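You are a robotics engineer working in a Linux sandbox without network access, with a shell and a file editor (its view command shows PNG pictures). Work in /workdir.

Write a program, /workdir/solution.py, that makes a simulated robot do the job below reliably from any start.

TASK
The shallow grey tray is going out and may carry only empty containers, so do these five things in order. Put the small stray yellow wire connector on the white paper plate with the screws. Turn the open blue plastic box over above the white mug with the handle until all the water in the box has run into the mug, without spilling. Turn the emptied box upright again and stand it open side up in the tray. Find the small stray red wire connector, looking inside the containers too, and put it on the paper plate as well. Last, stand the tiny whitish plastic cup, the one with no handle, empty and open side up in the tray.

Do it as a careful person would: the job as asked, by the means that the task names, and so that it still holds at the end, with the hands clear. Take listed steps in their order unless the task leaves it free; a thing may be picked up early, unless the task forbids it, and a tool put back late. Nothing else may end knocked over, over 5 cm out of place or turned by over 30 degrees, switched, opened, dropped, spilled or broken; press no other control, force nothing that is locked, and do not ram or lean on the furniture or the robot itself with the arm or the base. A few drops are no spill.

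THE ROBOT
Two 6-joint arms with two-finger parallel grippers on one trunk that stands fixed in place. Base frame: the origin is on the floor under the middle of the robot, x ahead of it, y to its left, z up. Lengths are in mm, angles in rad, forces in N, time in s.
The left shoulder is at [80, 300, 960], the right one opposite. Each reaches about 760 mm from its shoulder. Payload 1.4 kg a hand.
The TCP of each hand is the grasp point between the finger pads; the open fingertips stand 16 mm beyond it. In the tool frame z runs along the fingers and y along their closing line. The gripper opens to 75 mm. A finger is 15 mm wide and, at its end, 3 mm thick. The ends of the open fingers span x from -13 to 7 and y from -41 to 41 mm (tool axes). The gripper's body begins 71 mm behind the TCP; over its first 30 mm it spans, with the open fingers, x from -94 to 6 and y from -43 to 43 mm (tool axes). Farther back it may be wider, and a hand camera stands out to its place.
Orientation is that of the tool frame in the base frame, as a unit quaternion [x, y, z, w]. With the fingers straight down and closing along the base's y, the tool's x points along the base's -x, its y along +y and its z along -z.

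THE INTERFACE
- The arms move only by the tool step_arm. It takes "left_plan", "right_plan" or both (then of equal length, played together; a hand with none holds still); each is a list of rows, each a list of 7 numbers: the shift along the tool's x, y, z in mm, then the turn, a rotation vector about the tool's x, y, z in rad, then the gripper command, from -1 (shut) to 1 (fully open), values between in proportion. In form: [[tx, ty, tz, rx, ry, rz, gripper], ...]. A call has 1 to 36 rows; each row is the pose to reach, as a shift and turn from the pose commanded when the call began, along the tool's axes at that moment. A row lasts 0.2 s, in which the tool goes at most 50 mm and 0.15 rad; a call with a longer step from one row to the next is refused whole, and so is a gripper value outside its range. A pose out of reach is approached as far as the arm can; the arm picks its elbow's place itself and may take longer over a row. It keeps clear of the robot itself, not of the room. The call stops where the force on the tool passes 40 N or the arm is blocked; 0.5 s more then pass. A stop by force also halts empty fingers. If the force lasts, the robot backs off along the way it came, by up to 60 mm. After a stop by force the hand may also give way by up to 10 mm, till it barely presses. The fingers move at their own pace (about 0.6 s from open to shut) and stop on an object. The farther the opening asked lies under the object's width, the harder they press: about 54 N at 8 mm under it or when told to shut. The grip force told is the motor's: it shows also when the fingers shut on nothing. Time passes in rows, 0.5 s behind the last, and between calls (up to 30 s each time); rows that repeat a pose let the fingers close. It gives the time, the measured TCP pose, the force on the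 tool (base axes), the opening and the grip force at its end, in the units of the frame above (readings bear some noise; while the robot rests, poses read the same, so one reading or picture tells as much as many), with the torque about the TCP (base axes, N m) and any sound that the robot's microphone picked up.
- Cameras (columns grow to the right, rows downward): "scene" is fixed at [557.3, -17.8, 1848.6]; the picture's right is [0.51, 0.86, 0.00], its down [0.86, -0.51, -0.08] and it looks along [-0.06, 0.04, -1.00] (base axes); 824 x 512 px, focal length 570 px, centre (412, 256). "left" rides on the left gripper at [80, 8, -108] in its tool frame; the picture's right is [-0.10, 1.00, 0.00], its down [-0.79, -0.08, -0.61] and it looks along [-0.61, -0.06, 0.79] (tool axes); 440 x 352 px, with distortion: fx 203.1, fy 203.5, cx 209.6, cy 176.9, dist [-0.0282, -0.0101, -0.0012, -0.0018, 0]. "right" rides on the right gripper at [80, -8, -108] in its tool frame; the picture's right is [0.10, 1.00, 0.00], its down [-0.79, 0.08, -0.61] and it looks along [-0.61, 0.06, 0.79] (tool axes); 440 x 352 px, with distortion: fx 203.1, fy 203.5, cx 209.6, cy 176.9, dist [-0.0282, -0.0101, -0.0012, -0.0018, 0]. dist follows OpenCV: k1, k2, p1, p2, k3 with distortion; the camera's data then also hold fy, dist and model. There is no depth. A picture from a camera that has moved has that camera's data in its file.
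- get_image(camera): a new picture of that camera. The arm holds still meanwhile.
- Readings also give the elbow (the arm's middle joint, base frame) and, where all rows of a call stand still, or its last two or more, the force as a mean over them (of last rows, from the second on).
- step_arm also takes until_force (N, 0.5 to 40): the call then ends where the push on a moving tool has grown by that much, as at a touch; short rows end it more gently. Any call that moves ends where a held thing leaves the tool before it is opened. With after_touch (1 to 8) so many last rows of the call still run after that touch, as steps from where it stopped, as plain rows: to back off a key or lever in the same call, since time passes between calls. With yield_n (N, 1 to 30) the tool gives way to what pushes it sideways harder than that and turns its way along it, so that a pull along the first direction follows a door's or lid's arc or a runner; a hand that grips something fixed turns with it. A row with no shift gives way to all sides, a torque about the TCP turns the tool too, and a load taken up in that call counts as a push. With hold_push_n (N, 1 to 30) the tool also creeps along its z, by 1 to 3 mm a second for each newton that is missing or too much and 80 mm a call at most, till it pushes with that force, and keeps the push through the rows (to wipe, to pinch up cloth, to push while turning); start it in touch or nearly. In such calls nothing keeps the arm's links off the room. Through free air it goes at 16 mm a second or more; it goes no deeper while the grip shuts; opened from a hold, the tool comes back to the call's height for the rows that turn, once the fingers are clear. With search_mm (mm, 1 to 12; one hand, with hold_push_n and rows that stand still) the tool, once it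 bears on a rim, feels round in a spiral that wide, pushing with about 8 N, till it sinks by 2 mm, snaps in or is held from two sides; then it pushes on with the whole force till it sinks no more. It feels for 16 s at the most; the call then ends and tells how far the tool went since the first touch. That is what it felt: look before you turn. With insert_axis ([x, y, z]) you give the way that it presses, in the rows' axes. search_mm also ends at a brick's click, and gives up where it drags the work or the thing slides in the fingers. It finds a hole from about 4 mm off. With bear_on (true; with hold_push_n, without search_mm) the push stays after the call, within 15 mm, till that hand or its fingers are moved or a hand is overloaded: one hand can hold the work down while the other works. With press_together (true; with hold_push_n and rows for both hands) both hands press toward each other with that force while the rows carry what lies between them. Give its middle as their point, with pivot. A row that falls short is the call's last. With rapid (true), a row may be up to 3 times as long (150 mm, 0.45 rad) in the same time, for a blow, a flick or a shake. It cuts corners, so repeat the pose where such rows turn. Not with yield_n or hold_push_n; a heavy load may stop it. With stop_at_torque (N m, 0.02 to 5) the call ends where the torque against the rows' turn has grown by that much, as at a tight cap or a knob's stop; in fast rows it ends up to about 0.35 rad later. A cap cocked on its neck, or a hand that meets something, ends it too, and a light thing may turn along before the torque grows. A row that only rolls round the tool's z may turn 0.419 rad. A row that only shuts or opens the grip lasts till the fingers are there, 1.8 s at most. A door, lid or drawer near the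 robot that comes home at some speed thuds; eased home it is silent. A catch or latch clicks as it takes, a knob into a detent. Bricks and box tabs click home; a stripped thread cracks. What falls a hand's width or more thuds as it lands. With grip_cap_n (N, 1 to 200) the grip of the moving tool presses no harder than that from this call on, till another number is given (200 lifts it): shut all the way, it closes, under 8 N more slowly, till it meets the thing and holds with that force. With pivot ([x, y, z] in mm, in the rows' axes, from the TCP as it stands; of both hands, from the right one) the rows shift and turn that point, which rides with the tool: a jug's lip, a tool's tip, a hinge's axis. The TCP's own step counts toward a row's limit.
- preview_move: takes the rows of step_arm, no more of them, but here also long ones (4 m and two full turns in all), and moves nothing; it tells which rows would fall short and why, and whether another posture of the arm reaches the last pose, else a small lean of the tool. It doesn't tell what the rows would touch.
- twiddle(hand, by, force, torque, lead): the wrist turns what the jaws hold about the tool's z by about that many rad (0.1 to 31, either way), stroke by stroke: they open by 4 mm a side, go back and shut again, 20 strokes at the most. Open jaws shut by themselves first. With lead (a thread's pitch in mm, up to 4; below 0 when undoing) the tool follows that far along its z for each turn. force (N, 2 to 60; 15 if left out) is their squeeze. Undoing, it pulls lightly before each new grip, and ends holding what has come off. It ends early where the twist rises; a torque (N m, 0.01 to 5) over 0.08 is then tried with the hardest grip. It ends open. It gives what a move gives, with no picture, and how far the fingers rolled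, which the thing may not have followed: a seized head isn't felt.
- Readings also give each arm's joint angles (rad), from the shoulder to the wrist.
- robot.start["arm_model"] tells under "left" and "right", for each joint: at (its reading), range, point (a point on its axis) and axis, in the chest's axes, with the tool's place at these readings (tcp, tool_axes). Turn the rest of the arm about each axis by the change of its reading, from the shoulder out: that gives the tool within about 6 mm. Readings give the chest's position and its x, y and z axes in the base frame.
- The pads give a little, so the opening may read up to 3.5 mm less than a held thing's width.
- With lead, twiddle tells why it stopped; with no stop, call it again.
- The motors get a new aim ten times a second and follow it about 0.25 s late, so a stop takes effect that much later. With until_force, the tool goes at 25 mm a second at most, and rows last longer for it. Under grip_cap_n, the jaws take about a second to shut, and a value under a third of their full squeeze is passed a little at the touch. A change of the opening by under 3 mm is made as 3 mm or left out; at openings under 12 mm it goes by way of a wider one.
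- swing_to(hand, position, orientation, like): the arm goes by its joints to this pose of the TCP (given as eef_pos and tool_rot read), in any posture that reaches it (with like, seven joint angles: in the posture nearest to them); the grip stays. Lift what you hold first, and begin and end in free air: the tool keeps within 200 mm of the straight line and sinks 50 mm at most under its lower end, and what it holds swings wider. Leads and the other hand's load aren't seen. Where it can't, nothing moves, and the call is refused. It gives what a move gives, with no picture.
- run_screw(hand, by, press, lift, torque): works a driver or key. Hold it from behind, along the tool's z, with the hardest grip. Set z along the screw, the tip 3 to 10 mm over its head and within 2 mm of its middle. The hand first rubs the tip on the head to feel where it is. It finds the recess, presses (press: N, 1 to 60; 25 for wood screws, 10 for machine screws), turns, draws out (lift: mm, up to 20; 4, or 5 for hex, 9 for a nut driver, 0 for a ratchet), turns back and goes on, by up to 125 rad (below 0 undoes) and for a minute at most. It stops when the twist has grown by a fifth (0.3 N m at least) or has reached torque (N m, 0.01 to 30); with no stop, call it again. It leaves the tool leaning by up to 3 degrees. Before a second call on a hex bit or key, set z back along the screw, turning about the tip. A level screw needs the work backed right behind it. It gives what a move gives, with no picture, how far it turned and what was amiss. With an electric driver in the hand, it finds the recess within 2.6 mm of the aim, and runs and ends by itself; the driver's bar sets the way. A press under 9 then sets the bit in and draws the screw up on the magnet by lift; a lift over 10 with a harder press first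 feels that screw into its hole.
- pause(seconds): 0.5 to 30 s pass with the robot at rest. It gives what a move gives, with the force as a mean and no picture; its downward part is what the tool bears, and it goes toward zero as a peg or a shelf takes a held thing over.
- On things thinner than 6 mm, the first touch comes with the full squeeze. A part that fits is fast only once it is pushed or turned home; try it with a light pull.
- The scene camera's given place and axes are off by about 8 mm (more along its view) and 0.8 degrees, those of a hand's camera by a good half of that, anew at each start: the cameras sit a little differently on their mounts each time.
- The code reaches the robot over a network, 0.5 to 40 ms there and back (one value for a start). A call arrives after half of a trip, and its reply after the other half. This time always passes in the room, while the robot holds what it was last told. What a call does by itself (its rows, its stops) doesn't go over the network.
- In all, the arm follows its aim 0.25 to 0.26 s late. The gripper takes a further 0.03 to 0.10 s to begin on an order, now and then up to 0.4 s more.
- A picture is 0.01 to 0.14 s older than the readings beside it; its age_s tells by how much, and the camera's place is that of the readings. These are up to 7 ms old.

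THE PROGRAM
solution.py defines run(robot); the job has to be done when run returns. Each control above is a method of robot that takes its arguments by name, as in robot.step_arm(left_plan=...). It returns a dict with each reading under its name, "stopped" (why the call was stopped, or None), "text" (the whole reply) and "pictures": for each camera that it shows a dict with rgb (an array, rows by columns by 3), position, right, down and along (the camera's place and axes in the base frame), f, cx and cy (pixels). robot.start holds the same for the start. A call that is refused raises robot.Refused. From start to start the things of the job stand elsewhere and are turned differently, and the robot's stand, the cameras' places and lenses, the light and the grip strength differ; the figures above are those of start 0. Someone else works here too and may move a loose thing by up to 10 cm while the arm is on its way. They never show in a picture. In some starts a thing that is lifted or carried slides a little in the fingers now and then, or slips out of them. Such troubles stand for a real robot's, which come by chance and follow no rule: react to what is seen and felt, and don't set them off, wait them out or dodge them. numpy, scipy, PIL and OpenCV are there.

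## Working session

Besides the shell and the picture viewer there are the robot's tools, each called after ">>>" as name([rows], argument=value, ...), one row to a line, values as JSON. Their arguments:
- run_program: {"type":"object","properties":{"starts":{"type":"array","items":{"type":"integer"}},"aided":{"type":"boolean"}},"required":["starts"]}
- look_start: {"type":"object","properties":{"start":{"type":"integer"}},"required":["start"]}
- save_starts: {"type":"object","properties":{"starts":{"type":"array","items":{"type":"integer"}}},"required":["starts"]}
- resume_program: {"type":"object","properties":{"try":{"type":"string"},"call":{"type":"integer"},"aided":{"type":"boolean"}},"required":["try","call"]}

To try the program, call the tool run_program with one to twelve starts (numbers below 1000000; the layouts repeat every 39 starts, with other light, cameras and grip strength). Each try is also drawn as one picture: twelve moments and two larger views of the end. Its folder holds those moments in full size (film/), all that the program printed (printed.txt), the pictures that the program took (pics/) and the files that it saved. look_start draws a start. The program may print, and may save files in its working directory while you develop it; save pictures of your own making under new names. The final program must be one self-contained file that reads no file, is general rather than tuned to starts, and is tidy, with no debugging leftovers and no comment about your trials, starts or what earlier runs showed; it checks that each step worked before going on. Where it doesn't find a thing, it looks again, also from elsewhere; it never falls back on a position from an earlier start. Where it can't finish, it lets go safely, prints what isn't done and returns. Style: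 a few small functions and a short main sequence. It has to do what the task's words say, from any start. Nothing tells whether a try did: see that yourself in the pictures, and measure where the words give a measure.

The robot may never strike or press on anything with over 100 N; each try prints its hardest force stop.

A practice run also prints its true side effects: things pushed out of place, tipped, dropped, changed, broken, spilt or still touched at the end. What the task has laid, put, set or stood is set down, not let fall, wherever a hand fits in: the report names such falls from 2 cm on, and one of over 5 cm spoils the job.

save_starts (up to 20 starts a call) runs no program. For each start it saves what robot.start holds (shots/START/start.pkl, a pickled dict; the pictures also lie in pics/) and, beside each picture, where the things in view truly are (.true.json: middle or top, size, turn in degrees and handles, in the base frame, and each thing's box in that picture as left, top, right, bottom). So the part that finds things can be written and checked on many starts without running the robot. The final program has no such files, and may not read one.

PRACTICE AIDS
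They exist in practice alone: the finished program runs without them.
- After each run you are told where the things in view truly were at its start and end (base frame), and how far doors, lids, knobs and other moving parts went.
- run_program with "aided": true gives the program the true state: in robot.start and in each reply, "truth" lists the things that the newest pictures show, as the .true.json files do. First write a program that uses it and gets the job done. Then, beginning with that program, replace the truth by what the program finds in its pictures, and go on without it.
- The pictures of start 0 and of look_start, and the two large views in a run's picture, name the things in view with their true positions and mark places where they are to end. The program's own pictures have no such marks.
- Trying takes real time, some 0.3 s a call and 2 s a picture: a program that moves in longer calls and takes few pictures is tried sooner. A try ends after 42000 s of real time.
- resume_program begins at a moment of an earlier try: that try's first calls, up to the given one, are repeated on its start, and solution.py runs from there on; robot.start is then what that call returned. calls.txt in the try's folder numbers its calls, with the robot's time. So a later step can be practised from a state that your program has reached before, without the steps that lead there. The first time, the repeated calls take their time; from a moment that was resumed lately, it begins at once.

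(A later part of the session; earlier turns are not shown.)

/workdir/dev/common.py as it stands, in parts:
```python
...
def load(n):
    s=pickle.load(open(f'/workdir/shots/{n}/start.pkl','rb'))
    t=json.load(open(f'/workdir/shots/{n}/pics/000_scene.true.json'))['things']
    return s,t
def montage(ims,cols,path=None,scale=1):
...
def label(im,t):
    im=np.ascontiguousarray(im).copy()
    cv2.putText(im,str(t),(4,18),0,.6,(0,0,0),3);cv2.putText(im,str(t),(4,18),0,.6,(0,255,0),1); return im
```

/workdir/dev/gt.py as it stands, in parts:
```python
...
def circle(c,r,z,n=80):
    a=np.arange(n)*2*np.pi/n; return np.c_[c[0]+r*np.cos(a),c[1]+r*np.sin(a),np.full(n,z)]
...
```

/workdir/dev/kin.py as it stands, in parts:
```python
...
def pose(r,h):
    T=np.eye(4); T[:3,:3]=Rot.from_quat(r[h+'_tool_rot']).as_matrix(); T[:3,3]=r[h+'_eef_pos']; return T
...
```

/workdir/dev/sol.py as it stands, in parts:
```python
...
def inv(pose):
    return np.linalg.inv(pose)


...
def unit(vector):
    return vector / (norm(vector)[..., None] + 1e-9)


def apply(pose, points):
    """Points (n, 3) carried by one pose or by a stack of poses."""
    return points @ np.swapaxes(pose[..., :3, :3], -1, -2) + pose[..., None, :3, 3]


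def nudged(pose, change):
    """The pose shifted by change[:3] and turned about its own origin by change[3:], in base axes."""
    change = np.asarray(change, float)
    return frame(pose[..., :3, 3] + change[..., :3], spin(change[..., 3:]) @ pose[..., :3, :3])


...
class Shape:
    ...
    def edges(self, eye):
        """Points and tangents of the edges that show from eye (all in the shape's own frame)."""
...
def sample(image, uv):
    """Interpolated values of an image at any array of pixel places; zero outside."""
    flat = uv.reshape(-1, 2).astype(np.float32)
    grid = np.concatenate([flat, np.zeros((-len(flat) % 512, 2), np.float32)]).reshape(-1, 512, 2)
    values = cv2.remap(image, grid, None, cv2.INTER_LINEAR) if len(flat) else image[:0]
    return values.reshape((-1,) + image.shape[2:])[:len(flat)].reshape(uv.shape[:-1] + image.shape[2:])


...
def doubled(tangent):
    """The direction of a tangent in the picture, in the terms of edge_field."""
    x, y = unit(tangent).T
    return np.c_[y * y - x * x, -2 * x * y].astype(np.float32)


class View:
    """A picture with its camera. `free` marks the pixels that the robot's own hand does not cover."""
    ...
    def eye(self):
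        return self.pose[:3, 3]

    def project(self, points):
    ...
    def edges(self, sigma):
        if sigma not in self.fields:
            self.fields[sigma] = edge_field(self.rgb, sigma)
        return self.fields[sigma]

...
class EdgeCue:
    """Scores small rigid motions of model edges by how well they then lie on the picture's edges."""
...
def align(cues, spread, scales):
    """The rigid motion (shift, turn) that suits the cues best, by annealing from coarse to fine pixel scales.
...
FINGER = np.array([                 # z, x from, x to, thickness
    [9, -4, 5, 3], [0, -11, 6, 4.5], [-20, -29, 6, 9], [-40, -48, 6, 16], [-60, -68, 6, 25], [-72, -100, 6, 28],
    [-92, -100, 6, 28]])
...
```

```bash
cd /workdir; cat src/20_vision.py src/25_track.py
```

```text
# ---------------------------------------------------------------- pictures

def sample(image, uv):
    """Interpolated values of an image at any array of pixel places; zero outside."""
    flat = uv.reshape(-1, 2).astype(np.float32)
    grid = np.concatenate([flat, np.zeros((-len(flat) % 512, 2), np.float32)]).reshape(-1, 512, 2)
    values = cv2.remap(image, grid, None, cv2.INTER_LINEAR) if len(flat) else image[:0]
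    return values.reshape((-1,) + image.shape[2:])[:len(flat)].reshape(uv.shape[:-1] + image.shape[2:])


def blur(image, sigma):
    return cv2.GaussianBlur(image.astype(np.float32), (0, 0), sigma)


def edge_field(rgb, sigma):
    """Edge strength (0 to 1) times the cosine and sine of twice the edge's normal direction."""
    image = blur(np.sqrt(rgb.astype(np.float32) + 4), sigma)
    gx, gy = (cv2.Sobel(image, -1, *order) * (0.5 + sigma) / 8 for order in ((1, 0), (0, 1)))
    field = np.dstack([(gx * gx - gy * gy).sum(2), 2 * (gx * gy).sum(2)])
    strength = np.sqrt(norm(field))[..., None] + 1e-6
    return (field / strength / (strength + 1.2)).astype(np.float32)


def doubled(tangent):
    """The direction of a tangent in the picture, in the terms of edge_field."""
    x, y = unit(tangent).T
    return np.c_[y * y - x * x, -2 * x * y].astype(np.float32)


class View:
    """A picture with its camera. `free` marks the pixels that the robot's own hand does not cover."""

    def __init__(self, picture):
        axes = np.array([picture['right'], picture['down'], picture['along']]).T
        self.pose = frame(picture['position'], spin(rotvec(axes)))
        self.rgb = np.asarray(picture['rgb'])
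        self.focal = np.array([picture['f'], picture.get('fy', picture['f'])])
        self.centre = np.array([picture['cx'], picture['cy']]) - 0.5
        self.dist = np.asarray(picture.get('dist', np.zeros(5)), float)
        self.free = np.ones(self.rgb.shape[:2], np.float32)
        self.fields = {}

    @property
    def eye(self):
        return self.pose[:3, 3]

    def project(self, points):
        local = (points - self.eye) @ self.pose[:3, :3]
        x, y = (local[..., i] / np.maximum(local[..., 2], 1) for i in (0, 1))
        k1, k2, p1, p2, k3 = self.dist
        r = np.minimum(x * x + y * y, 3)
        uv = np.stack([x * k + 2 * p1 * x * y + p2 * (r + 2 * x * x), y * k + p1 * (r + 2 * y * y) + 2 * p2 * x * y], -1)
        return np.clip(uv * self.focal + self.centre, -2000, 2000)

    def rays(self, uv):
        flat = ((uv - self.centre) / self.focal).reshape(-1, 1, 2)
        flat = cv2.undistortPoints(flat, np.eye(3), self.dist).reshape(uv.shape)
        return np.concatenate([flat, np.ones(uv.shape[:-1] + (1,))], -1) @ self.pose[:3, :3].T

    def at_height(self, uv, z):
        rays = self.rays(np.asarray(uv, float))
        return self.eye + rays * ((z - self.eye[2]) / np.minimum(rays[..., 2:], -0.02))

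    def shows(self, points):
        return sample(self.free, self.project(points)) > 0.99

    def edges(self, sigma):
        if sigma not in self.fields:
            self.fields[sigma] = edge_field(self.rgb, sigma)
        return self.fields[sigma]

    def cover(self, points, margin=4):
        """Takes the picture of a convex body out of the free pixels."""
        hull = cv2.convexHull(np.round(self.project(points)).astype(np.int32))
        cv2.fillConvexPoly(self.free, hull, 0)
        cv2.polylines(self.free, [hull], True, 0, 2 * margin + 1)


def hidden(points, eye, things):
    """Which points lie behind one of the things, seen from eye."""
    result = np.zeros(len(points), bool)
    for name, pose in things.items():
        shape = SHAPES[name]
        local, target = apply(inv(pose), points), apply(inv(pose), eye[None])[0]
        way = unit(target - local)
        nearest = np.sum(([0, 0, shape.height / 2] - local) * way, 1)
        steps = np.maximum(nearest[:, None] + np.linspace(-1, 1, 15) * np.hypot(shape.reach, shape.height / 2), 0)
        inside = shape.distance(local[:, None] + steps[..., None] * way[:, None], hollow=False).min(1) < 0
        result |= inside & (shape.distance(local, hollow=False) > 1.5)
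    return result


def outline(view, name, pose, others):
    """Points and tangents of the edges of a thing that this view should show."""
    points, tangents = SHAPES[name].edges(apply(inv(pose), view.eye[None])[0])
    points, tangents = apply(pose, points), tangents @ pose[:3, :3].T
    keep = view.shows(points) & ~hidden(points, view.eye, {n: p for n, p in others.items() if n != name})
    return points[keep], tangents[keep]


def flow(view, points, pivot):
    """Pixel motion of points (n, 2, 6) for a shift and a turn about pivot."""
    moves = [np.broadcast_to(e, points.shape) for e in np.eye(3)] + [np.cross(e, points - pivot) for e in np.eye(3)]
    here = view.project(points)
    return np.stack([(view.project(points + 1e-3 * move) - here) * 1e3 for move in moves], -1)


class EdgeCue:
    """Scores small rigid motions of model edges by how well they then lie on the picture's edges."""

    def __init__(self, view, points, tangents, pivot):
        self.view, self.uv, self.flow = view, view.project(points), flow(view, points, pivot)
        step = view.project(points + tangents) - self.uv
        self.direction, self.weight = doubled(step), np.clip(norm(step), 0.15, 1).astype(np.float32)

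    def matches(self, changes, scale):
        uv = self.uv + (changes @ self.flow.reshape(-1, 6).T).reshape(len(changes), -1, 2)
        field = sample(self.view.edges(max(scale, 0.8)), uv)
        return np.maximum(field[..., 0] * self.direction[:, 0] + field[..., 1] * self.direction[:, 1], 0)

    def score(self, changes, scale):
        return self.matches(changes, scale) @ self.weight


def align(cues, spread, scales):
    """The rigid motion (shift, turn) that suits the cues best, by annealing from coarse to fine pixel scales.

    spread is the standard deviation that each of the six parts is expected to have.
    """
    spread = np.asarray(spread, float)
    motion = np.concatenate([cue.flow for cue in cues]).reshape(-1, 6) * spread
    stiffness = motion.T @ motion / max(len(motion), 1)
    best = np.zeros((1, 6))
    trials = RNG.normal(size=(int(150 * scales[0] ** 2), 6))
    for scale in np.repeat(scales, 3):
        trials = np.concatenate([best, trials])
        scores = sum(cue.score(trials * spread, scale) for cue in cues) - 0.25 * np.sum(trials ** 2, 1)
        best = trials[np.argsort(-scores)[:int(4 + 10 * scale)]]
        steps = np.linalg.cholesky(np.linalg.inv(4 * np.eye(6) + 9 * stiffness / scale ** 2))
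        trials = best[RNG.integers(len(best), size=200)] + RNG.normal(size=(200, 6)) @ steps.T
    return best[:3].mean(0) * spread


def refine(view, name, pose, others, spread, scales=(2.5, 1.5, 0.8, 0.4)):
    """Moves a thing onto its edges in the picture. Gives the new pose and the match, from 0 to 1."""
    match = 0.0
    for part in (scales[:-1], scales[-2:]):
        points, tangents = outline(view, name, pose, others)
        if len(points) < 15:
            return pose, 0.0
        cue = EdgeCue(view, points, tangents, pose[:3, 3])
        change = align([cue], spread, part)
        pose, match = nudged(pose, change), cue.score(change[None], 1.0)[0] / cue.weight.sum()
    return pose, match


def grain(rgb):
    """The fine pattern of a picture, free of its brightness and colour cast."""
    image = np.log(rgb.astype(np.float32) + 20)
    return blur(image, 1.2) - blur(image, 4)


class GroundCue:
    """Scores small rigid motions of the bench by how well its pattern, known from above, lies in a hand picture."""
    HALF = 8

    def __init__(self, view, ground, things, pivot, reach):
        half, self.reach = self.HALF, reach
        height, width = view.free.shape
        points = view.at_height(np.dstack(np.meshgrid(np.arange(0, width, 4), np.arange(0, height, 4))) + 1.5, BENCH)
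        points = cv2.resize(points, (width, height))
        uv = ground.project(points).astype(np.float32)
        usable = view.free * cv2.remap(ground.free, uv, None, cv2.INTER_NEAREST)
        usable *= norm(points - view.eye) < min(3.2 * (view.eye[2] - BENCH), 650)
        for name, pose in things.items():
            corners = apply(pose, SHAPES[name].skin(levels=2))
            corners = corners[(corners - view.eye) @ view.pose[:3, 2] > 20]
            if len(corners):
                cv2.fillConvexPoly(usable, cv2.convexHull(view.project(corners).astype(np.int32)), 0)
        usable = cv2.erode(usable, np.ones((2 * half + 3,) * 2), borderValue=0)
        expected, seen = grain(cv2.remap(ground.rgb, uv, None, cv2.INTER_LINEAR)), grain(view.rgb)
        texture = np.sqrt(cv2.blur((expected ** 2).mean(2), (2 * half + 1,) * 2)) * usable
        cells = [(v, u) for v in range(0, height, 11) for u in range(0, width, 11) if texture[v, u] > 0.004]
        cells = np.array(cells, int).reshape(-1, 2)[RNG.permutation(len(cells))[:140]]
        seen = cv2.copyMakeBorder(seen, *[half + reach] * 4, cv2.BORDER_CONSTANT)
        size = 2 * (half + reach) + 1
        self.maps = np.zeros((max(len(cells), 1), 2 * reach + 1, 2 * reach + 1), np.float32)
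        for i, (v, u) in enumerate(cells):
            patch = expected[v - half:v + half + 1, u - half:u + half + 1]
            self.maps[i] = cv2.matchTemplate(seen[v:v + size, u:u + size], patch, cv2.TM_CCOEFF_NORMED)
        self.maps = np.maximum(self.maps.reshape(-1, 2 * reach + 1), 0) ** 3
        self.flow = flow(view, points[cells[:, 0], cells[:, 1]], pivot)
        self.origin = np.c_[np.zeros(len(cells)), np.arange(len(cells)) * (2 * reach + 1)] + reach
        self.blurred = {}

    def score(self, changes, scale):
        if scale not in self.blurred:
            self.blurred[scale] = blur(self.maps, 0.7 * scale) * max(scale, 1) ** 0.5 if scale > 1 else self.maps
        moves = (changes @ self.flow.reshape(-1, 6).T).reshape(len(changes), -1, 2)
        return 2.5 * sample(self.blurred[scale], self.origin + np.clip(moves, -self.reach, self.reach)).sum(1)


def track(view, ground, things, pivot, spread):
    """Corrects the pose of a hand picture's camera from the bench and the things on it. Gives the evidence."""
    wide = max(spread[:3]) > 8 or max(spread[3:]) > 0.03
    for reach, scales in ((36, (5, 3, 2, 1.2)) if wide else (16, (3, 2, 1.2)), (6, (1.2, 0.6, 0.3))):
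        edges = [outline(view, name, pose, things) for name, pose in things.items() if SHAPES[name].floor]
        cues = [EdgeCue(view, *[np.concatenate(part) for part in zip(*edges)], pivot),
                GroundCue(view, ground, things, pivot, reach)]
        change = align(cues, spread, scales)
        view.pose = inv(nudged(frame(pivot), change) @ frame(-pivot)) @ view.pose
    peak = sum(cue.score(change[None], 0.8)[0] for cue in cues)
    around = change + RNG.normal(size=(60, 6)) * [4, 4, 4, 0.02, 0.02, 0.02]
    return peak - np.median(sum(cue.score(around, 0.8) for cue in cues))
```

```bash
cd /workdir; cat src/30_hand.py src/35_kin.py; cat dev/exp.py dev/build.py dev/common.py dev/truth.py dev/trk.py
```

```text
# ---------------------------------------------------------------- the hand's shape (tool frame)

FINGER = np.array([                 # z, x from, x to, thickness
    [9, -4, 5, 3], [0, -11, 6, 4.5], [-20, -29, 6, 9], [-40, -48, 6, 16], [-60, -68, 6, 25], [-72, -100, 6, 28],
    [-92, -100, 6, 28]])


def block(low, high):
    return np.array([[x, y, z] for x in (low[0], high[0]) for y in (low[1], high[1]) for z in (low[2], high[2])], float)


def cover_hand(view, tool, width):
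    """Marks the pixels of a hand picture that show the hand itself."""
    for side in (-1, 1):
        corners = [[x, side * (width / 2 + t), z] for z, *xs, thick in FINGER for x in xs for t in (0, thick)]
        view.cover(apply(tool, np.array(corners)), margin=5)
    view.cover(apply(tool, block((-100, -width / 2 - 28, -92), (6, width / 2 + 28, -69))), margin=5)
    view.cover(apply(tool, block((-100, -52, -150), (6, 52, -90))), margin=5)


def hand_points(width):
    """Points all over the fingers, the gripper's body, the camera and the wrist."""
    z = np.array([9, 0, -10, -20, -33, -46, -59, -72, -92])
    x0, x1, thick = (np.interp(-z, -FINGER[:, 0], FINGER[:, i]) for i in (1, 2, 3))
    points = [[x, side * (width / 2 + t), z[i]] for i in range(len(z)) for side in (-1, 1)
              for x in np.linspace(x0[i], x1[i], 2 + i // 2) for t in (0, thick[i])]
    points += [[x, y, -71] for x in (-94, -60, -27, 6) for y in (-30, -10, 10, 30)]
    points += [[x, y, -110] for x in (-94, -44, 6) for y in (-50, 50)]
    points += [[-44 + 36 * np.cos(a), 36 * np.sin(a), z] for a in np.arange(6) * np.pi / 3 for z in (-145, -190)]
    points += [[x, 0, -132] for x in (20, 45)] + list(block((70, -20, -140), (106, 20, -104)))
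    return np.array(points, float)


# ---------------------------------------------------------------- the arm's joints

JOINTS = [0, 1, 3, 4, 5, 6]         # the readings hold a dummy at index 2
LEAST_BEND = 0.62                   # the hand's true place is unsteady when the elbow is any straighter


class Linkage:
    """Forward and inverse kinematics of one arm, from the model that the robot gives."""

    def __init__(self, start, side):
        model = start['arm_model'][side]
        chest = frame(start['chest position'], np.array(start['chest axes']).T)
        self.zero, self.limits = np.array(model['at'])[JOINTS], np.array(model['range'])[JOINTS]
        self.limits[2, 0] = LEAST_BEND
        self.points = apply(chest, np.array(model['point'])[JOINTS])
        self.axes = unit(np.array(model['axis'])[JOINTS] @ chest[:3, :3].T)
        self.tool = chest @ frame(model['tcp'], spin(rotvec(np.array(model['tool_axes']).T)))
        self.sign = np.sign(self.axes[0, 2])
        square = np.array([0, 0, np.pi / 2, 0, np.pi / 2, 0])       # upper arm upright, all the rest level
        tool, (base, shoulder, elbow, wrist, swivel, _) = self.forward(square, joints=True)
        self.base, self.offset = np.r_[base[:2], shoulder[2]], shoulder[0] - base[0]
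        self.upper, self.fore, self.neck = elbow[2] - shoulder[2], (wrist - elbow)[[0, 2]], swivel[0] - wrist[0]
        self.swivel = apply(inv(tool), np.array([[swivel[0], wrist[1], wrist[2]]]))[0]

    def forward(self, q, joints=False):
        moved, places = np.eye(4), []
        for i, (point, axis) in enumerate(zip(self.points, self.axes)):
            places.append(apply(moved, point[None])[..., 0, :])
            turn = spin(np.multiply.outer(q[..., i] - self.zero[i], axis))
            moved = moved @ frame(point - turn @ point, turn)
        return (moved @ self.tool, places) if joints else moved @ self.tool

    def inverse(self, tool):
        """Joint angles for tool poses, elbow up. Out of reach, the elbow's angle is beyond its limit."""
        x, z = tool[..., :3, 0], tool[..., :3, 2]
        wrist = tool[..., :3, 3] + tool[..., :3, :3] @ self.swivel - self.base
        turn = np.arctan2(wrist[..., 1], wrist[..., 0])
        c, s = np.cos(turn), np.sin(turn)
        pitch = (np.arctan2(-z[..., 2], z[..., 0] * c + z[..., 1] * s) + 1.9) % (2 * np.pi) - 1.9
        yaw = np.arcsin(np.clip(z[..., 0] * s - z[..., 1] * c, -1, 1))
        out = np.hypot(wrist[..., 0], wrist[..., 1]) - self.offset - self.neck * np.cos(pitch)
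        high = wrist[..., 2] + self.neck * np.sin(pitch)
        fore, crook = norm(self.fore), np.arctan2(self.fore[1], self.fore[0])
        cos_bend = (out ** 2 + high ** 2 - self.upper ** 2 - fore ** 2) / (2 * self.upper * fore)
        bend = np.arccos(np.clip(cos_bend, -1, 1))
        lift = np.arctan2(out, high) - np.arctan2(fore * np.sin(bend), self.upper + fore * np.cos(bend))
        elbow = bend + crook - np.maximum(cos_bend - 1, 0)
        under = np.stack([-np.sin(pitch) * c, -np.sin(pitch) * s, -np.cos(pitch)], -1)
        roll = np.arctan2(np.sum(np.cross(under, x) * z, -1), np.sum(under * x, -1))
        return np.stack([self.sign * turn, lift, elbow, pitch - lift - elbow + np.pi / 2,
                         np.pi / 2 + self.sign * yaw, self.sign * roll], -1)

    def slack(self, tool):
        """How far (rad) the nearest joint is from its limit; negative where the pose cannot be reached."""
        q = self.inverse(tool)
        return np.minimum(q - self.limits[:, 0], self.limits[:, 1] - q).min(-1)
import numpy as np, pickle, time, os, sys
from scipy.spatial.transform import Rotation as Rot
from kin import *
DOWN=np.diag([-1.,1,-1])
def mk(p,yaw=0,pitch=0,roll=0):
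    T=np.eye(4); T[:3,:3]=Rot.from_euler('z',yaw,degrees=True).as_matrix()@DOWN@Rot.from_euler('YX',[pitch,roll],degrees=True).as_matrix(); T[:3,3]=p; return T
class Ex:
    def __init__(s,robot):
        s.robot=robot; s.r=robot.start; s.LOG=[('start',None,robot.start)]
    def move(s,h,T,g=1,v=30,w=.12,hold=0,**kw):
        D=np.linalg.inv(pose(s.r,h))@T
        rv=Rot.from_matrix(D[:3,:3]).as_rotvec(); t=D[:3,3]
        n=int(max(np.linalg.norm(t)/v,np.linalg.norm(rv)/w,1))+1; n=min(n,36-hold)
        rows=[[*(t*min(k,n)/n),*(rv*min(k,n)/n),g] for k in range(1,n+1+hold)]
        r=s.r=s.robot.step_arm(**{h+'_plan':rows},**kw)
        E=np.linalg.inv(T)@pose(r,h)
        print(len(s.LOG),h,n,'t',r['time'],r['stopped'],'err',np.round(pose(r,h)[:3,3]-T[:3,3],1),np.round(np.degrees(Rot.from_matrix(E[:3,:3]).as_rotvec()),2),r[h+'_ft_force'],r[h+'_grip_width'],r[h+'_gripper_force'],[l for l in r['text'].split('\n') if 'reach' in l or 'sound' in l])
        s.LOG.append(('move',(h,T,rows),r)); return r
    def pause(s,t):
        r=s.r=s.robot.pause(seconds=t); s.LOG.append(('move',None,r)); return r
    def pic(s,c):
        r=s.robot.get_image(camera=c); s.LOG.append(('pic',c,r)); return r
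    def save(s): pickle.dump(s.LOG,open('log.pkl','wb'))
LO=np.array([-1.3,-.6,.65,-1.45,.25,-1.95]); HI=np.array([1.3,1.7,2.6,1.45,2.89,1.95])
def feas(T,h):
    q=ik(T,h); return np.all((q>LO)&(q<HI),-1)
class Ex2(Ex):
    def __init__(s,robot):
        super().__init__(robot); s.K={h:Kin(robot.start,h) for h in('left','right')}; s.cmd={}; s.g={'left':1,'right':1}
    def sync(s,h,T):
        r=s.r=s.robot.swing_to(hand=h,position=list(T[:3,3]),orientation=list(Rot.from_matrix(T[:3,:3]).as_quat())); s.cmd[h]=T; s.LOG.append(('move',(h,T),r)); print('swing',r['time'],pose(r,h)[:3,3]-T[:3,3])
    def path(s,h,Ts,hold=0,**kw):
        Ts=list(Ts)+[Ts[-1]]*hold
        for i in range(0,len(Ts),36):
            I=np.linalg.inv(s.cmd[h]); D=[I@T for T in Ts[i:i+36]]
            rows=[[*d[:3,3],*Rot.from_matrix(d[:3,:3]).as_rotvec(),s.g[h]] for d in D]
            r=s.r=s.robot.step_arm(**{h+'_plan':rows},**kw); s.cmd[h]=Ts[i:i+36][-1]
            s.LOG.append(('move',(h,s.cmd[h],Ts[i:i+36]),r))
            print(len(s.LOG),h,len(rows),'t',r['time'],r['stopped'],'err',np.round(pose(r,h)[:3,3]-s.cmd[h][:3,3],1),'dq',np.round(np.degrees(np.array(r[h+'_joint angles'])[USED]-ik(s.cmd[h],h)),1),r[h+'_ft_force'],r[h+'_grip_width'],r[h+'_gripper_force'],[l for l in r['text'].split('\n') if 'reach' in l or 'sound' in l])
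        return r
    def jpath(s,h,T,v=30,w=.11):
        a,b=ik(s.cmd[h],h),ik(T,h); t=np.linspace(0,1,60); Ts=np.array([s.K[h].fk(a+(b-a)*k) for k in t])
        d=np.maximum(np.linalg.norm(np.diff(Ts[:,:3,3],axis=0),axis=1)/v,Rot.from_matrix(np.transpose(Ts[:-1,:3,:3],(0,2,1))@Ts[1:,:3,:3]).magnitude()/w); c=np.r_[0,np.cumsum(d)]
        n=int(c[-1])+1
        return [s.K[h].fk(a+(b-a)*k) for k in np.interp(np.linspace(0,c[-1],n+1)[1:-1],c,t)]+[T]
    def line(s,h,T,v=15,w=.06):
        D=np.linalg.inv(s.cmd[h])@T; rv=Rot.from_matrix(D[:3,:3]).as_rotvec(); n=int(max(np.linalg.norm(D[:3,3])/v,np.linalg.norm(rv)/w))+1; out=[]
        for k in range(1,n+1):
            E=np.eye(4); E[:3,3]=D[:3,3]*k/n; E[:3,:3]=Rot.from_rotvec(rv*k/n).as_matrix(); out.append(s.cmd[h]@E)
        return out
import glob,sys
def source(upto='99'):
    return ''.join(open(f).read() for f in sorted(glob.glob('/workdir/src/[0-9]*.py')) if f.split('/')[-1][:2]<=upto)
if __name__=='__main__':
    open('/workdir/dev/sol.py','w').write(source())
    if len(sys.argv)>1: open('/workdir/solution.py','w').write(source())
import pickle, json, numpy as np, cv2
def load(n):
    s=pickle.load(open(f'/workdir/shots/{n}/start.pkl','rb'))
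    t=json.load(open(f'/workdir/shots/{n}/pics/000_scene.true.json'))['things']
    return s,t
def montage(ims,cols,path=None,scale=1):
    h=max(i.shape[0] for i in ims); w=max(i.shape[1] for i in ims)
    rows=(len(ims)+cols-1)//cols
    M=np.zeros((rows*h,cols*w,3),np.uint8)
    for k,i in enumerate(ims):
        M[k//cols*h:k//cols*h+i.shape[0],k%cols*w:k%cols*w+i.shape[1]]=i
    if scale!=1: M=cv2.resize(M,None,fx=scale,fy=scale,interpolation=cv2.INTER_AREA if scale<1 else cv2.INTER_CUBIC)
    if path: cv2.imwrite(path,M[...,::-1])
    return M
def label(im,t):
    im=np.ascontiguousarray(im).copy()
    cv2.putText(im,str(t),(4,18),0,.6,(0,0,0),3);cv2.putText(im,str(t),(4,18),0,.6,(0,255,0),1); return im
from sol import *
def true_things(t):
    out={}
    for x in t:
        n=x['name']
        if 'foot_top_z' not in x: continue
        p=frame([*x['centre'][:2],x['foot_top_z'][0]],about('z',np.radians(x.get('yaw',0))))
        if n=='fixings tray': out['tray']=p
        if n=='paper plate': out['plate']=p
        if n=='single outlet box': out['box']=p@frame(turn=about('z',np.pi/2))
        if n=='mug': out['mug']=p@frame([-19,0,0]); out['handle']=p@frame([37,0,0])
        if n=='small cup': out['cup']=p
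        if n=='drink can': out['can']=p
    cons=[x for x in t if x['name']=='wire connector']
    for x in cons:
        p=frame([*x['centre'][:2],x['foot_top_z'][0]],about('z',np.radians(x.get('yaw',0))))
        out['red' if 'cup' in out and norm(p[:2,3]-out['cup'][:2,3])<30 else 'yellow']=p
    return out
def draw(view,things,sc=2,names=None,im=None,col=(0,255,0)):
    if im is None: im=cv2.resize(view.rgb,None,fx=sc,fy=sc,interpolation=cv2.INTER_CUBIC)
    for n,p in things.items():
        if names and n not in names: continue
        for u in (view.project(outline(view,n,p,things)[0])+.5)*sc-.5: cv2.circle(im,(int(round(u[0])),int(round(u[1]))),0,col,-1)
    return im
def true_scene(view,things):
    for sc in((5,3,2,1.2),(1.5,.8,.4),(.8,.4,.2)):
        P=[outline(view,n,things[n],things) for n in('tray','plate','box','mug','cup') if n in things]
        piv=np.array([500,0,760.]); cue=EdgeCue(view,*[np.concatenate(p) for p in zip(*P)],piv)
        ch=align([cue],[20,20,20,.02,.02,.02],sc); D=nudged(frame(piv),ch)@frame(-piv); view.pose=inv(D)@view.pose
    return view
import sys,time
from truth import *; from common import *; import kin
np.set_printoptions(precision=1,suppress=True,linewidth=200)
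def make_ground(v,th):
    lg=np.log(blur(v.rgb,1.5)+10); white=np.median(sample(lg,v.project(apply(th['plate'],SHAPES['plate'].ring(19,10)[0]))),0); c=lg-white
    wood=(c[...,0]-c[...,2]>.13)&(c[...,0]>-.35)&(c[...,0]-c[...,1]<.45); paper=c.min(2)>-.2
    m=cv2.dilate(cv2.morphologyEx((wood|paper).astype(np.uint8),cv2.MORPH_OPEN,np.ones((7,7))),np.ones((15,15)))
    m[cv2.dilate(cv2.morphologyEx((c[...,0]-c[...,1]>.5).astype(np.uint8),cv2.MORPH_OPEN,np.ones((3,3))),np.ones((5,5)))>0]=0
    v.free=m.astype(np.float32)
    for n,p in th.items(): v.cover(apply(p,SHAPES[n].skin()),2)
    return v
if __name__=='__main__':
  run=sys.argv[1]; n=int(sys.argv[2]); L=pickle.load(open(f'../runs/{run}/log.pkl','rb')); th=true_things(load(n)[1])
  sc=[r for k,a,r in L if k=='pic' and a=='scene'][0]; g=make_ground(true_scene(View(sc['pictures']['scene']),th),th)
  cv2.imwrite('../out/g.png',(g.rgb*(.4+.6*g.free[...,None])).astype(np.uint8)[...,::-1])
  out=[];ims=[]
  for i,(k,a,r) in enumerate(L):
    if k!='pic': last=r
    elif a!='scene':
        M=kin.pose(last,a); q=np.array(last[a+'_joint angles'])[kin.USED]; res=[]; t0=time.time()
        for rep in range(2):
            v=View(r['pictures'][a]); mount=inv(M)@v.pose; cover_hand(v,M,75)
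            ev=track(v,g,th,M[:3,3],[8,8,8,.06,.06,.06]); res.append((ev,gap(M,v.pose@inv(mount)),v))
        ev,e,v=max(res,key=lambda x:x[0]); d=res[0][1]-res[1][1]
        out.append((i,a,q,M,e,ev,v.pose)); print(i,a[0],np.degrees(q).round(),e[:3],np.degrees(e[3:]),round(ev),'rep',round(norm(d[:3]),1),round(np.degrees(norm(d[3:])),1))
        ims.append(label((draw(v,th,1)*(.6+.4*v.free[...,None])).astype(np.uint8),i))
  print((time.time()-t0)/2)
  pickle.dump(out,open(f'../runs/{run}/trk.pkl','wb')); montage(ims[::4][:12],4,'../out/a.png')
```

View /workdir/start0/pics/000_scene.png

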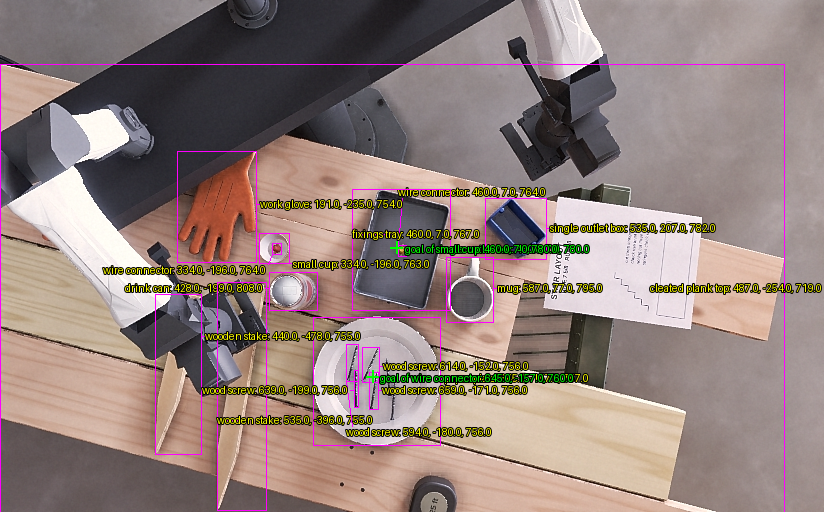

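```bash
cd /workdir; cat dev/study2.py; cat dev/kin.py; cat dev/errm.py; cat shots/0/pics/000_scene.true.json | head -c 5000
```

```text
import sys
from truth import *; from common import *
np.set_printoptions(precision=2,suppress=True,linewidth=200)
DOWN=np.diag([-1.,1,-1])
def clearance(points,things):
    d=points[...,2]-BENCH
    for n,p in things.items(): d=np.minimum(d,SHAPES[n].distance((points-p[:3,3])@p[:3,:3]))
    return d.min(-1)
TH=np.radians(np.arange(0,131,10.)); PS=np.radians(np.arange(0,360,10.))
skin=SHAPES['box'].skin(60,12); HP=hand_points(57)
def pour_local(phi):
    d=np.array([np.cos(phi),np.sin(phi),0]); lip=np.array([45*np.sign(d[0]),26*np.sign(np.round(d[1],3)),70])
    out=[]
    for t in TH:
        R=about('z',-phi)@spin(np.cross(UP,d)*t); P=frame(-R@lip+[-8,0,0],R)
        pts=apply(P,skin)
        for c in np.arange(12,100,2):
            if SHAPES['mug'].distance(pts+[0,0,95+c]).min()>8: break
        out.append(shifted(P,[0,0,95+c]))
    return np.array(out)
PH=np.radians([0,30,50,70,-30,-50,-70]); PH=np.r_[PH,PH+np.pi]; PL=[pour_local(p) for p in PH]
for p,l in zip(PH[:4],PL): print(np.degrees(p),[int(apply(x,np.array([[45,26*np.sign(p),70.]]))[0,2]-95) for x in l])
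for n in range(39):
    s,t=load(n); th=true_things(t); K=Linkage(s,'left'); B=th['box']; M=frame(th['mug'][:3,3])
    others={k:v for k,v in th.items() if k not in('box','yellow','red')}; near={k:th[k] for k in('mug','handle')}
    best={}
    for flip in(0,1):
        for pit in range(-50,51,10):
            for gx in(-20,0,20):
                G=frame([0,0,45],about('z',flip*np.pi))@frame([gx,0,0],DOWN@about('y',np.radians(pit)))
                T=B@G; H=apply(T,hand_points(72))
                if not(clearance(H,others)>6 and SHAPES['box'].distance(apply(G,hand_points(72))).min()>5 and K.slack(T)>.03): continue
                for ph,pl in zip(PH,PL):
                    T=M@frame(turn=about('z',PS))[None]@pl[:,None]@G
                    ok=K.slack(T)>.05
                    if ok[0].any() and ok[9].any(): ok[ok]=clearance(apply(T[ok],HP),near)>8
                    else: continue
                    c=np.logical_and.accumulate(ok,0).any(1).sum()
                    r=ok[0]; k=0
                    for k in range(1,len(TH)+1):
                        if k==len(TH): break
                        r=(r|np.roll(r,1)|np.roll(r,-1))&ok[k]
                        if not r.any(): break
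                    key=int(round(abs((np.degrees(ph)+90)%180-90))); b=best.setdefault(key,[0,0,0]); b[0]=max(b[0],c*10-10); b[1]=max(b[1],k*10-10); b[2]+=k>=13
    print(n,dict(sorted(best.items())))
import numpy as np
from scipy.spatial.transform import Rotation as Rot
USED=[0,1,3,4,5,6]
def rodrigues(a,t):
    K=np.array([[0,-a[2],a[1]],[a[2],0,-a[0]],[-a[1],a[0],0]]); return np.eye(3)+np.sin(t)*K+(1-np.cos(t))*K@K
class Kin:
    def __init__(s,start,h):
        m=start['arm_model'][h]; A=np.array(start['chest axes']).T; c=np.array(start['chest position'])
        s.q0=np.array(m['at'])[USED]; s.lim=np.array(m['range'])[USED]
        s.p=np.array(m['point'])[USED]@A.T+c; s.a=np.array(m['axis'])[USED]@A.T; s.a/=np.linalg.norm(s.a,axis=1)[:,None]
        s.T0=np.eye(4); s.T0[:3,:3]=Rot.from_matrix(A@np.array(m['tool_axes']).T).as_matrix(); s.T0[:3,3]=A@m['tcp']+c
    def fk(s,q,full=False):
        R=np.eye(3); t=np.zeros(3); P=[];Ax=[]
        for p,a,d in zip(s.p,s.a,q-s.q0):
            P.append(R@p+t); Ax.append(R@a)
            r=rodrigues(a,d); t=t+R@(p-r@p); R=R@r
        T=np.eye(4); T[:3,:3]=R@s.T0[:3,:3]; T[:3,3]=R@s.T0[:3,3]+t
        return (T,np.array(P),np.array(Ax)) if full else T
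def pose(r,h):
    T=np.eye(4); T[:3,:3]=Rot.from_quat(r[h+'_tool_rot']).as_matrix(); T[:3,3]=r[h+'_eef_pos']; return T
def ik(T,h):
    """closed form, nominal geometry; T (...,4,4) -> q (...,6) in readings' signs"""
    sg=1 if h=='right' else -1
    R=T[...,:3,:3]; x,z=R[...,0],R[...,2]
    W=T[...,:3,3]-166.3*z-44*x-[60,-300*sg,960]
    az=np.arctan2(W[...,1],W[...,0]); c,s=np.cos(az),np.sin(az)
    zr,zt=z[...,0]*c+z[...,1]*s,-z[...,0]*s+z[...,1]*c
    pit=np.arctan2(-z[...,2],zr); pit=np.where(pit<-1.9,pit+2*np.pi,pit)
    q5=-np.arcsin(np.clip(zt,-1,1))
    r=np.hypot(W[...,0],W[...,1])-20-74*np.cos(pit); hh=W[...,2]+74*np.sin(pit)
    l1,l2,off=264.,np.hypot(245,60),np.arctan2(60,245)
    cb=(r*r+hh*hh-l1*l1-l2*l2)/(2*l1*l2); b=np.arccos(np.clip(cb,-1,1))
    q2=np.arctan2(r,hh)-np.arctan2(l2*np.sin(b),l1+l2*np.cos(b)); q3=np.where(abs(cb)<=1,b+off,0)
    q4=pit-(q2+q3-np.pi/2)
    dn=np.stack([-np.sin(pit)*c,-np.sin(pit)*s,-np.cos(pit)],-1)
    q6=np.arctan2((np.cross(dn,x)*z).sum(-1),(dn*x).sum(-1))
    return np.stack([sg*az,q2,q3,q4,np.pi/2+sg*q5,sg*q6],-1)
import sys
from truth import *; from common import *; import kin
np.set_printoptions(precision=2,suppress=True,linewidth=200)
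for run in sys.argv[1:]:
  L=pickle.load(open(f'../runs/{run}/log.pkl','rb')); O=pickle.load(open(f'../runs/{run}/trk.pkl','rb'))
  for h in('left','right'):
    K=kin.Kin(L[0][2],h); rows=[]
    for i,a,q,M,e,ev,_ in O:
        if a!=h: continue
        F,P,A=K.fk(q,True); J=np.r_[np.cross(A,F[:3,3]-P).T,A.T]; R=M[:3,:3]
        mount=np.zeros((6,6)); mount[:3,:3]=R; mount[3:,3:]=R; mount[:3,3:]=np.cross(R.T,-(R@[80,0,-108])).T
        com=[(P[1]+P[2])/2,(P[2]+P[3])/2,P[3],P[4],F[:3,3]-110*R[:,2]-40*R[:,0]]; m=[1.3,1.,.4,.4,.8]
        tau=np.array([0]+[sum(m[k]*np.cross(com[k]-P[j],[0,0,-9.8e-3])@A[j] for k in range(j-1,5)) for j in range(1,6)])
        Ts=L[i-1][1][2]; dq=kin.ik(Ts[-1],h)-kin.ik(Ts[-5],h)
        rows.append(dict(e=e,mount=mount*np.r_[[3]*3,[.006]*3],off=J*.03,grav=J*tau*[0,.005,.01,.03,.03,.05],gain=J*(q-[0,.4,1.5,.8,1.57,0])*.015,back=J*np.sign(dq)*.005,gs=J*np.tanh(tau/.1)*.005,const=np.diag([3,3,3,.02,.02,.02]),sn=np.c_[J*np.sin(q),J*np.cos(q)]*.01))
    W=np.tile(np.r_[[1/.8]*3,[1/.003]*3],len(rows)); y=np.concatenate([r['e'] for r in rows])*W
    for keys in(['mount','const'],['mount','off'],['mount','off','grav'],['mount','off','gain'],['mount','off','grav','back'],['mount','off','grav','gain'],['mount','off','grav','gs'],['mount','off','grav','gain','const']):
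        X=np.concatenate([np.concatenate([r[k] for k in keys],1) for r in rows])*W[:,None]
        w=np.linalg.solve(X.T@X+np.eye(X.shape[1]),X.T@y); loo=[]
        for j in range(len(rows)):
            m=np.ones(len(y),bool); m[6*j:6*j+6]=0; wj=np.linalg.solve(X[m].T@X[m]+np.eye(X.shape[1]),X[m].T@y[m]); loo.append((y-X@wj)[~m]/W[:6])
        loo=np.array(loo); print(run,h,'+'.join(keys),'LOO',loo[:,:3].std(0),np.degrees(loo[:,3:].std(0)), w if len(keys)==4 and 'gain' in keys else '')
{"time_s": 0.0, "things": [{"name": "wire connector", "centre": [460.0, 7.0, 764.0], "size": [16.0, 16.0, 26.0], "yaw": 135.0, "tilt": 0, "foot_top_z": [751.0, 777.0], "box": [398, 245, 406, 256]}, {"name": "paper plate", "centre": [645.0, -157.0, 757.0], "size": [236.0, 236.0, 20.0], "yaw": 135.0, "tilt": 0, "foot_top_z": [747.0, 767.0], "box": [313, 317, 440, 445]}, {"name": "single outlet box", "centre": [535.0, 207.0, 782.0], "size": [57.0, 95.0, 70.0], "yaw": -79.0, "tilt": 0, "foot_top_z": [747.0, 817.0], "box": [485, 198, 546, 259]}, {"name": "mug", "centre": [587.0, 77.0, 795.0], "size": [116.0, 78.0, 95.0], "yaw": 140.0, "tilt": 0, "foot_top_z": [747.0, 842.0], "handles": [[546.0, 111.0, 803.0]], "box": [446, 257, 493, 322]}, {"name": "fixings tray", "centre": [460.0, 7.0, 767.0], "size": [200.0, 140.0, 40.0], "yaw": 135.0, "tilt": 0, "foot_top_z": [747.0, 787.0], "box": [352, 189, 450, 310]}, {"name": "wire connector", "centre": [334.0, -196.0, 764.0], "size": [16.0, 16.0, 26.0], "yaw": 135.0, "tilt": 0, "foot_top_z": [751.0, 777.0], "box": [272, 243, 281, 254]}, {"name": "small cup", "centre": [334.0, -196.0, 763.0], "size": [56.0, 55.0, 31.0], "yaw": 135.0, "tilt": 0, "foot_top_z": [747.0, 778.0], "box": [259, 233, 289, 263]}, {"name": "drink can", "centre": [428.0, -199.0, 808.0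], "size": [66.0, 66.0, 122.0], "yaw": 150.0, "tilt": 0, "foot_top_z": [747.0, 869.0], "box": [269, 272, 317, 310]}, {"name": "cleated plank top", "centre": [487.0, -254.0, 719.0], "size": [737.0, 2430.0, 57.0], "yaw": 135.0, "tilt": 0, "foot_top_z": [690.0, 747.0], "box": [0, 64, 784, 512]}, {"name": "wooden stake", "centre": [535.0, -396.0, 755.0], "size": [420.0, 36.0, 16.0], "yaw": 141.0, "tilt": 0, "foot_top_z": [747.0, 763.0], "box": [217, 282, 266, 510]}, {"name": "wooden stake", "centre": [440.0, -478.0, 755.0], "size": [300.0, 36.0, 16.0], "yaw": 138.0, "tilt": 0, "foot_top_z": [747.0, 763.0], "box": [155, 294, 201, 454]}, {"name": "work glove", "centre": [191.0, -235.0, 754.0], "corners": [[222.0, -350.0, 753.0], [303.0, -294.0, 754.0], [136.0, -124.0, 751.0], [74.0, -177.0, 754.0]], "top_z": 761.0, "box": [177, 151, 256, 262]}, {"name": "wood screw", "centre": [594.0, -180.0, 756.0], "size": [68.0, 8.0, 8.0], "yaw": 135.0, "tilt": 1, "foot_top_z": [751.0, 760.0], "box": [346, 344, 358, 381]}, {"name": "wood screw", "centre": [614.0, -152.0, 756.0], "size": [68.0, 8.0, 8.0], "yaw": 125.0, "tilt": 1, "foot_top_z": [751.0, 760.0], "box": [362, 347, 379, 382]}, {"name": "wood screw", "centre": [639.0, -199.0, 756.0], "size": [68.0, 8.0, 8.0], "yaw": 150.0, "tilt": 1, "foot_top_z": [751.0, 760.0], "box": [354, 370, 358, 407]}, {"name": "wood screw", "centre": [659.0, -171.0, 756.0], "size": [68.0, 8.0, 8.0], "yaw": 140.0, "tilt": 1, "foot_top_z": [751.0, 760.0], "box": [369, 372, 378, 409]}]}
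```

```bash
cd /workdir/dev; cat > fing.py <<'E'
from truth import *; from common import *; import kin
ims=[]
for n,h in [(0,'left'),(0,'right'),(5,'left'),(9,'right')]:
    s,t=load(n); v=View(s['pictures'][h]); M=kin.pose(s,h)
    im=cv2.resize(v.rgb,None,fx=2,fy=2,interpolation=cv2.INTER_CUBIC)
    for side in(-1,1):
        for z,x0,x1,th in FINGER:
            for x in(x0,x1):
                for t_ in(0,th):
                    u=(v.project(apply(M,np.array([[x,side*(37.5+t_),z]])))[0]+.5)*2-.5; cv2.circle(im,tuple(int(a) for a in u),2,(0,255,0) if t_==0 else (255,0,0),-1)
    ims.append(label(im[280:],f'{n}{h}'))
montage(ims,2,'../out/a.png')
E
python3 fing.py
```

```text
(no output)
```

View /workdir/out/a.png

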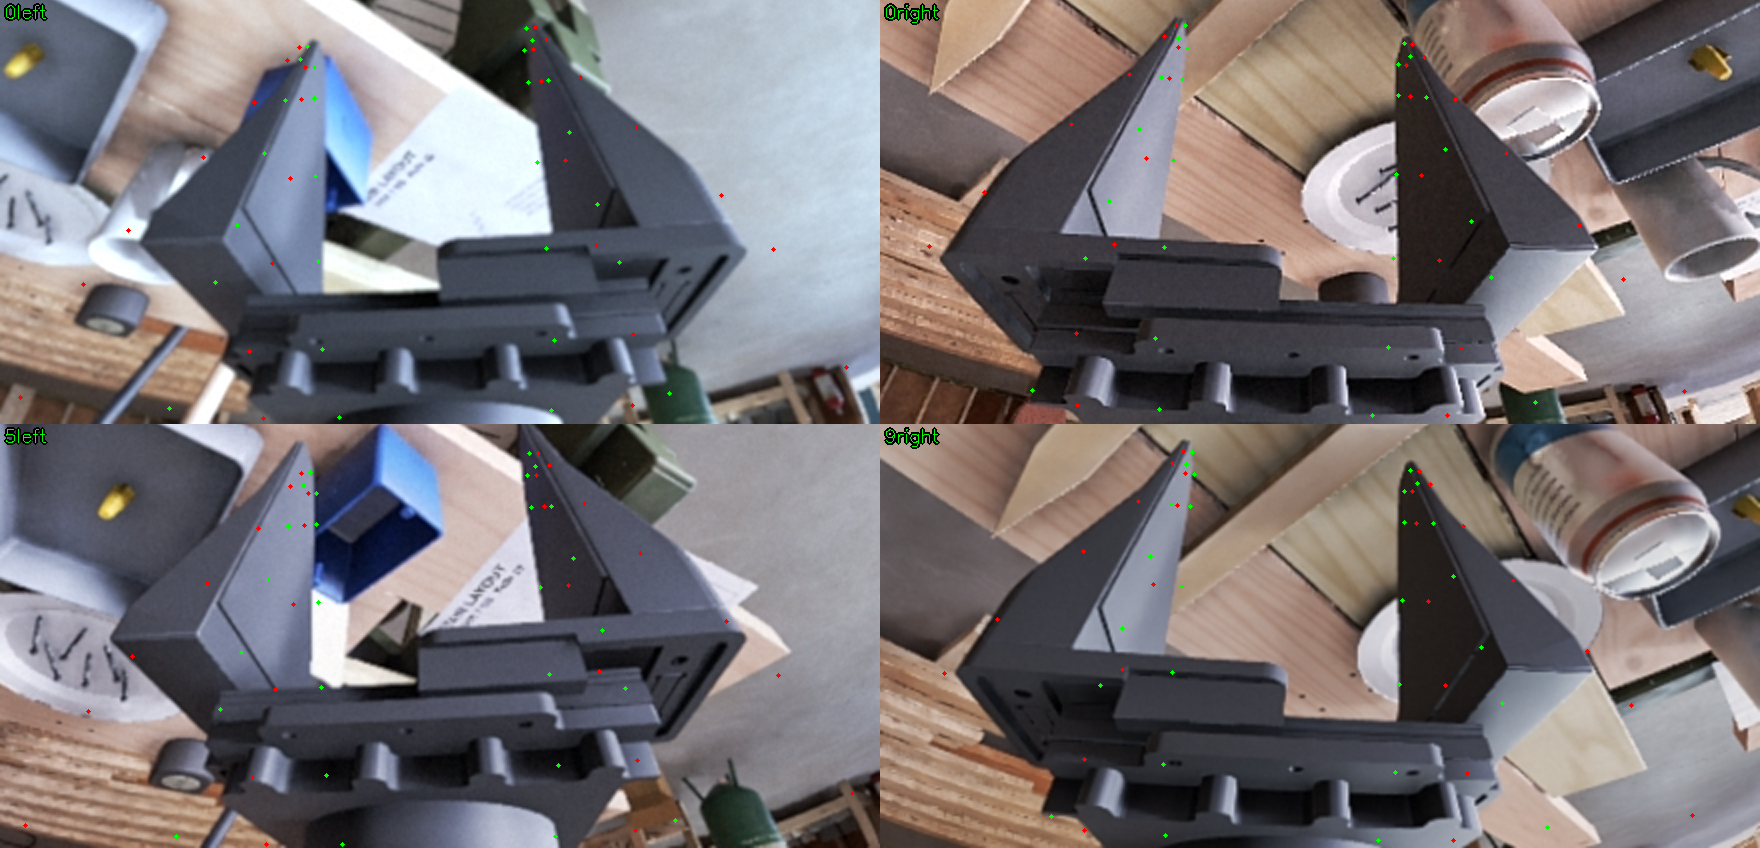

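```bash
cd /workdir/dev; cat > fing.py <<'E'
from truth import *; from common import *; import kin,time
from scipy.optimize import minimize
np.set_printoptions(precision=2,suppress=True,linewidth=200)
V=[]
for n in range(39):
    s,t=load(n)
    for h in('left','right'):
        v=View(s['pictures'][h]); M=kin.pose(s,h); v.pose=inv(M)@v.pose; v.w=s[h+'_grip_width']; v.nom=v.pose.copy(); V.append(v)
print(set(v.w for v in V))
# a: x at z=5, x at z=-40 ; b: x, x ; c: y,y
def model(p):
    segs=[[(p[0],0,5),(p[1],0,-40)],[(p[2],0,0),(p[3],0,-45)],[(p[2],p[4],5),(p[3],p[5],-40)]]
    P=[];T=[]
    for side in(-1,1):
        for a,b in segs:
            a,b=[np.array([x,side*(37.5+y),z],float) for x,y,z in(a,b)]
            P.append(np.linspace(a,b,25)); T.append(np.tile(unit(b-a),(25,1)))
    return np.concatenate(P),np.concatenate(T)
p=np.array([-7.,-48,5.5,6,3.5,16])
for it in range(4):
    P,T=model(p); C=[]
    for v in V:
        v.pose=v.nom.copy(); c=np.zeros(6)
        for sc in((3,2,1.2),(1.2,.6,.3)):
            d=align([EdgeCue(v,P,T,np.zeros(3))],[4,4,4,.008,.008,.008],sc); v.pose=inv(nudged(np.eye(4),d))@v.pose; c+=d
        C.append(c)
    C=np.array(C); print('mean',C.mean(0),'sd',C.std(0))
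    for v in V: v.pose=nudged(np.eye(4),C.mean(0))@v.pose
    def sc(p,s=1.):
        P,T=model(p); tot=0
        for v in V:
            uv=v.project(P); f=sample(v.edges(s),uv); tot+=np.maximum((f*doubled(v.project(P+T)-uv)).sum(1),0).mean()
        return -tot/len(V)
    for s in(2.,1.): r=minimize(sc,p,args=(s,),method='Nelder-Mead',options=dict(maxfev=250,initial_simplex=np.r_[[p],p+np.eye(6)*1.5])); p=r.x
    print(p,r.fun)
P,T=model(p); ims=[]
for v in V[::7][:12]:
    d=align([EdgeCue(v,P,T,np.zeros(3))],[4,4,4,.008,.008,.008],(1.2,.6,.3)); v.pose=inv(nudged(np.eye(4),d))@v.pose
    im=cv2.resize(v.rgb,None,fx=2.5,fy=2.5,interpolation=cv2.INTER_CUBIC)
    for u in (v.project(P[::2])+.5)*2.5-.5: cv2.circle(im,(int(round(u[0])),int(round(u[1]))),1,(0,255,0),-1)
    for z,c in((9,(255,0,0)),(16,(0,0,255))):
        for u in (v.project(np.array([[1,y,z] for y in(-39,39)]))+.5)*2.5-.5: cv2.circle(im,(int(round(u[0])),int(round(u[1]))),1,c,-1)
    ims.append(im[320:620,230:830])
montage(ims,3,'../out/a.png')
E
time python3 fing.py
```

```text
{75.2, 75.1, 75.0, 74.9}
mean [ 0.11 -0.5   2.35 -0.01 -0.02 -0.01] sd [3.51 2.95 4.12 0.01 0.01 0.01]
[-14.63 -43.38   5.51   9.94   3.49  13.62] -0.523829460144043
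mean [-0.03 -0.1  -0.17 -0.   -0.   -0.  ] sd [3.5  2.86 4.27 0.01 0.01 0.  ]
[-15.04 -43.27   5.4    9.99   3.47  13.52] -0.5438040494918823
mean [ 0.07 -0.11 -0.18 -0.   -0.   -0.  ] sd [3.51 2.86 4.29 0.01 0.01 0.  ]
[-15.13 -43.34   5.39  10.03   3.46  13.49] -0.5442588925361633
mean [ 0.09 -0.09 -0.24 -0.   -0.   -0.  ] sd [3.52 2.85 4.25 0.01 0.01 0.01]
[-15.09 -43.51   5.39  10.06   3.5   13.46] -0.544427216053009
real	0m32.474s
user	0m40.619s
sys	0m1.657s
```

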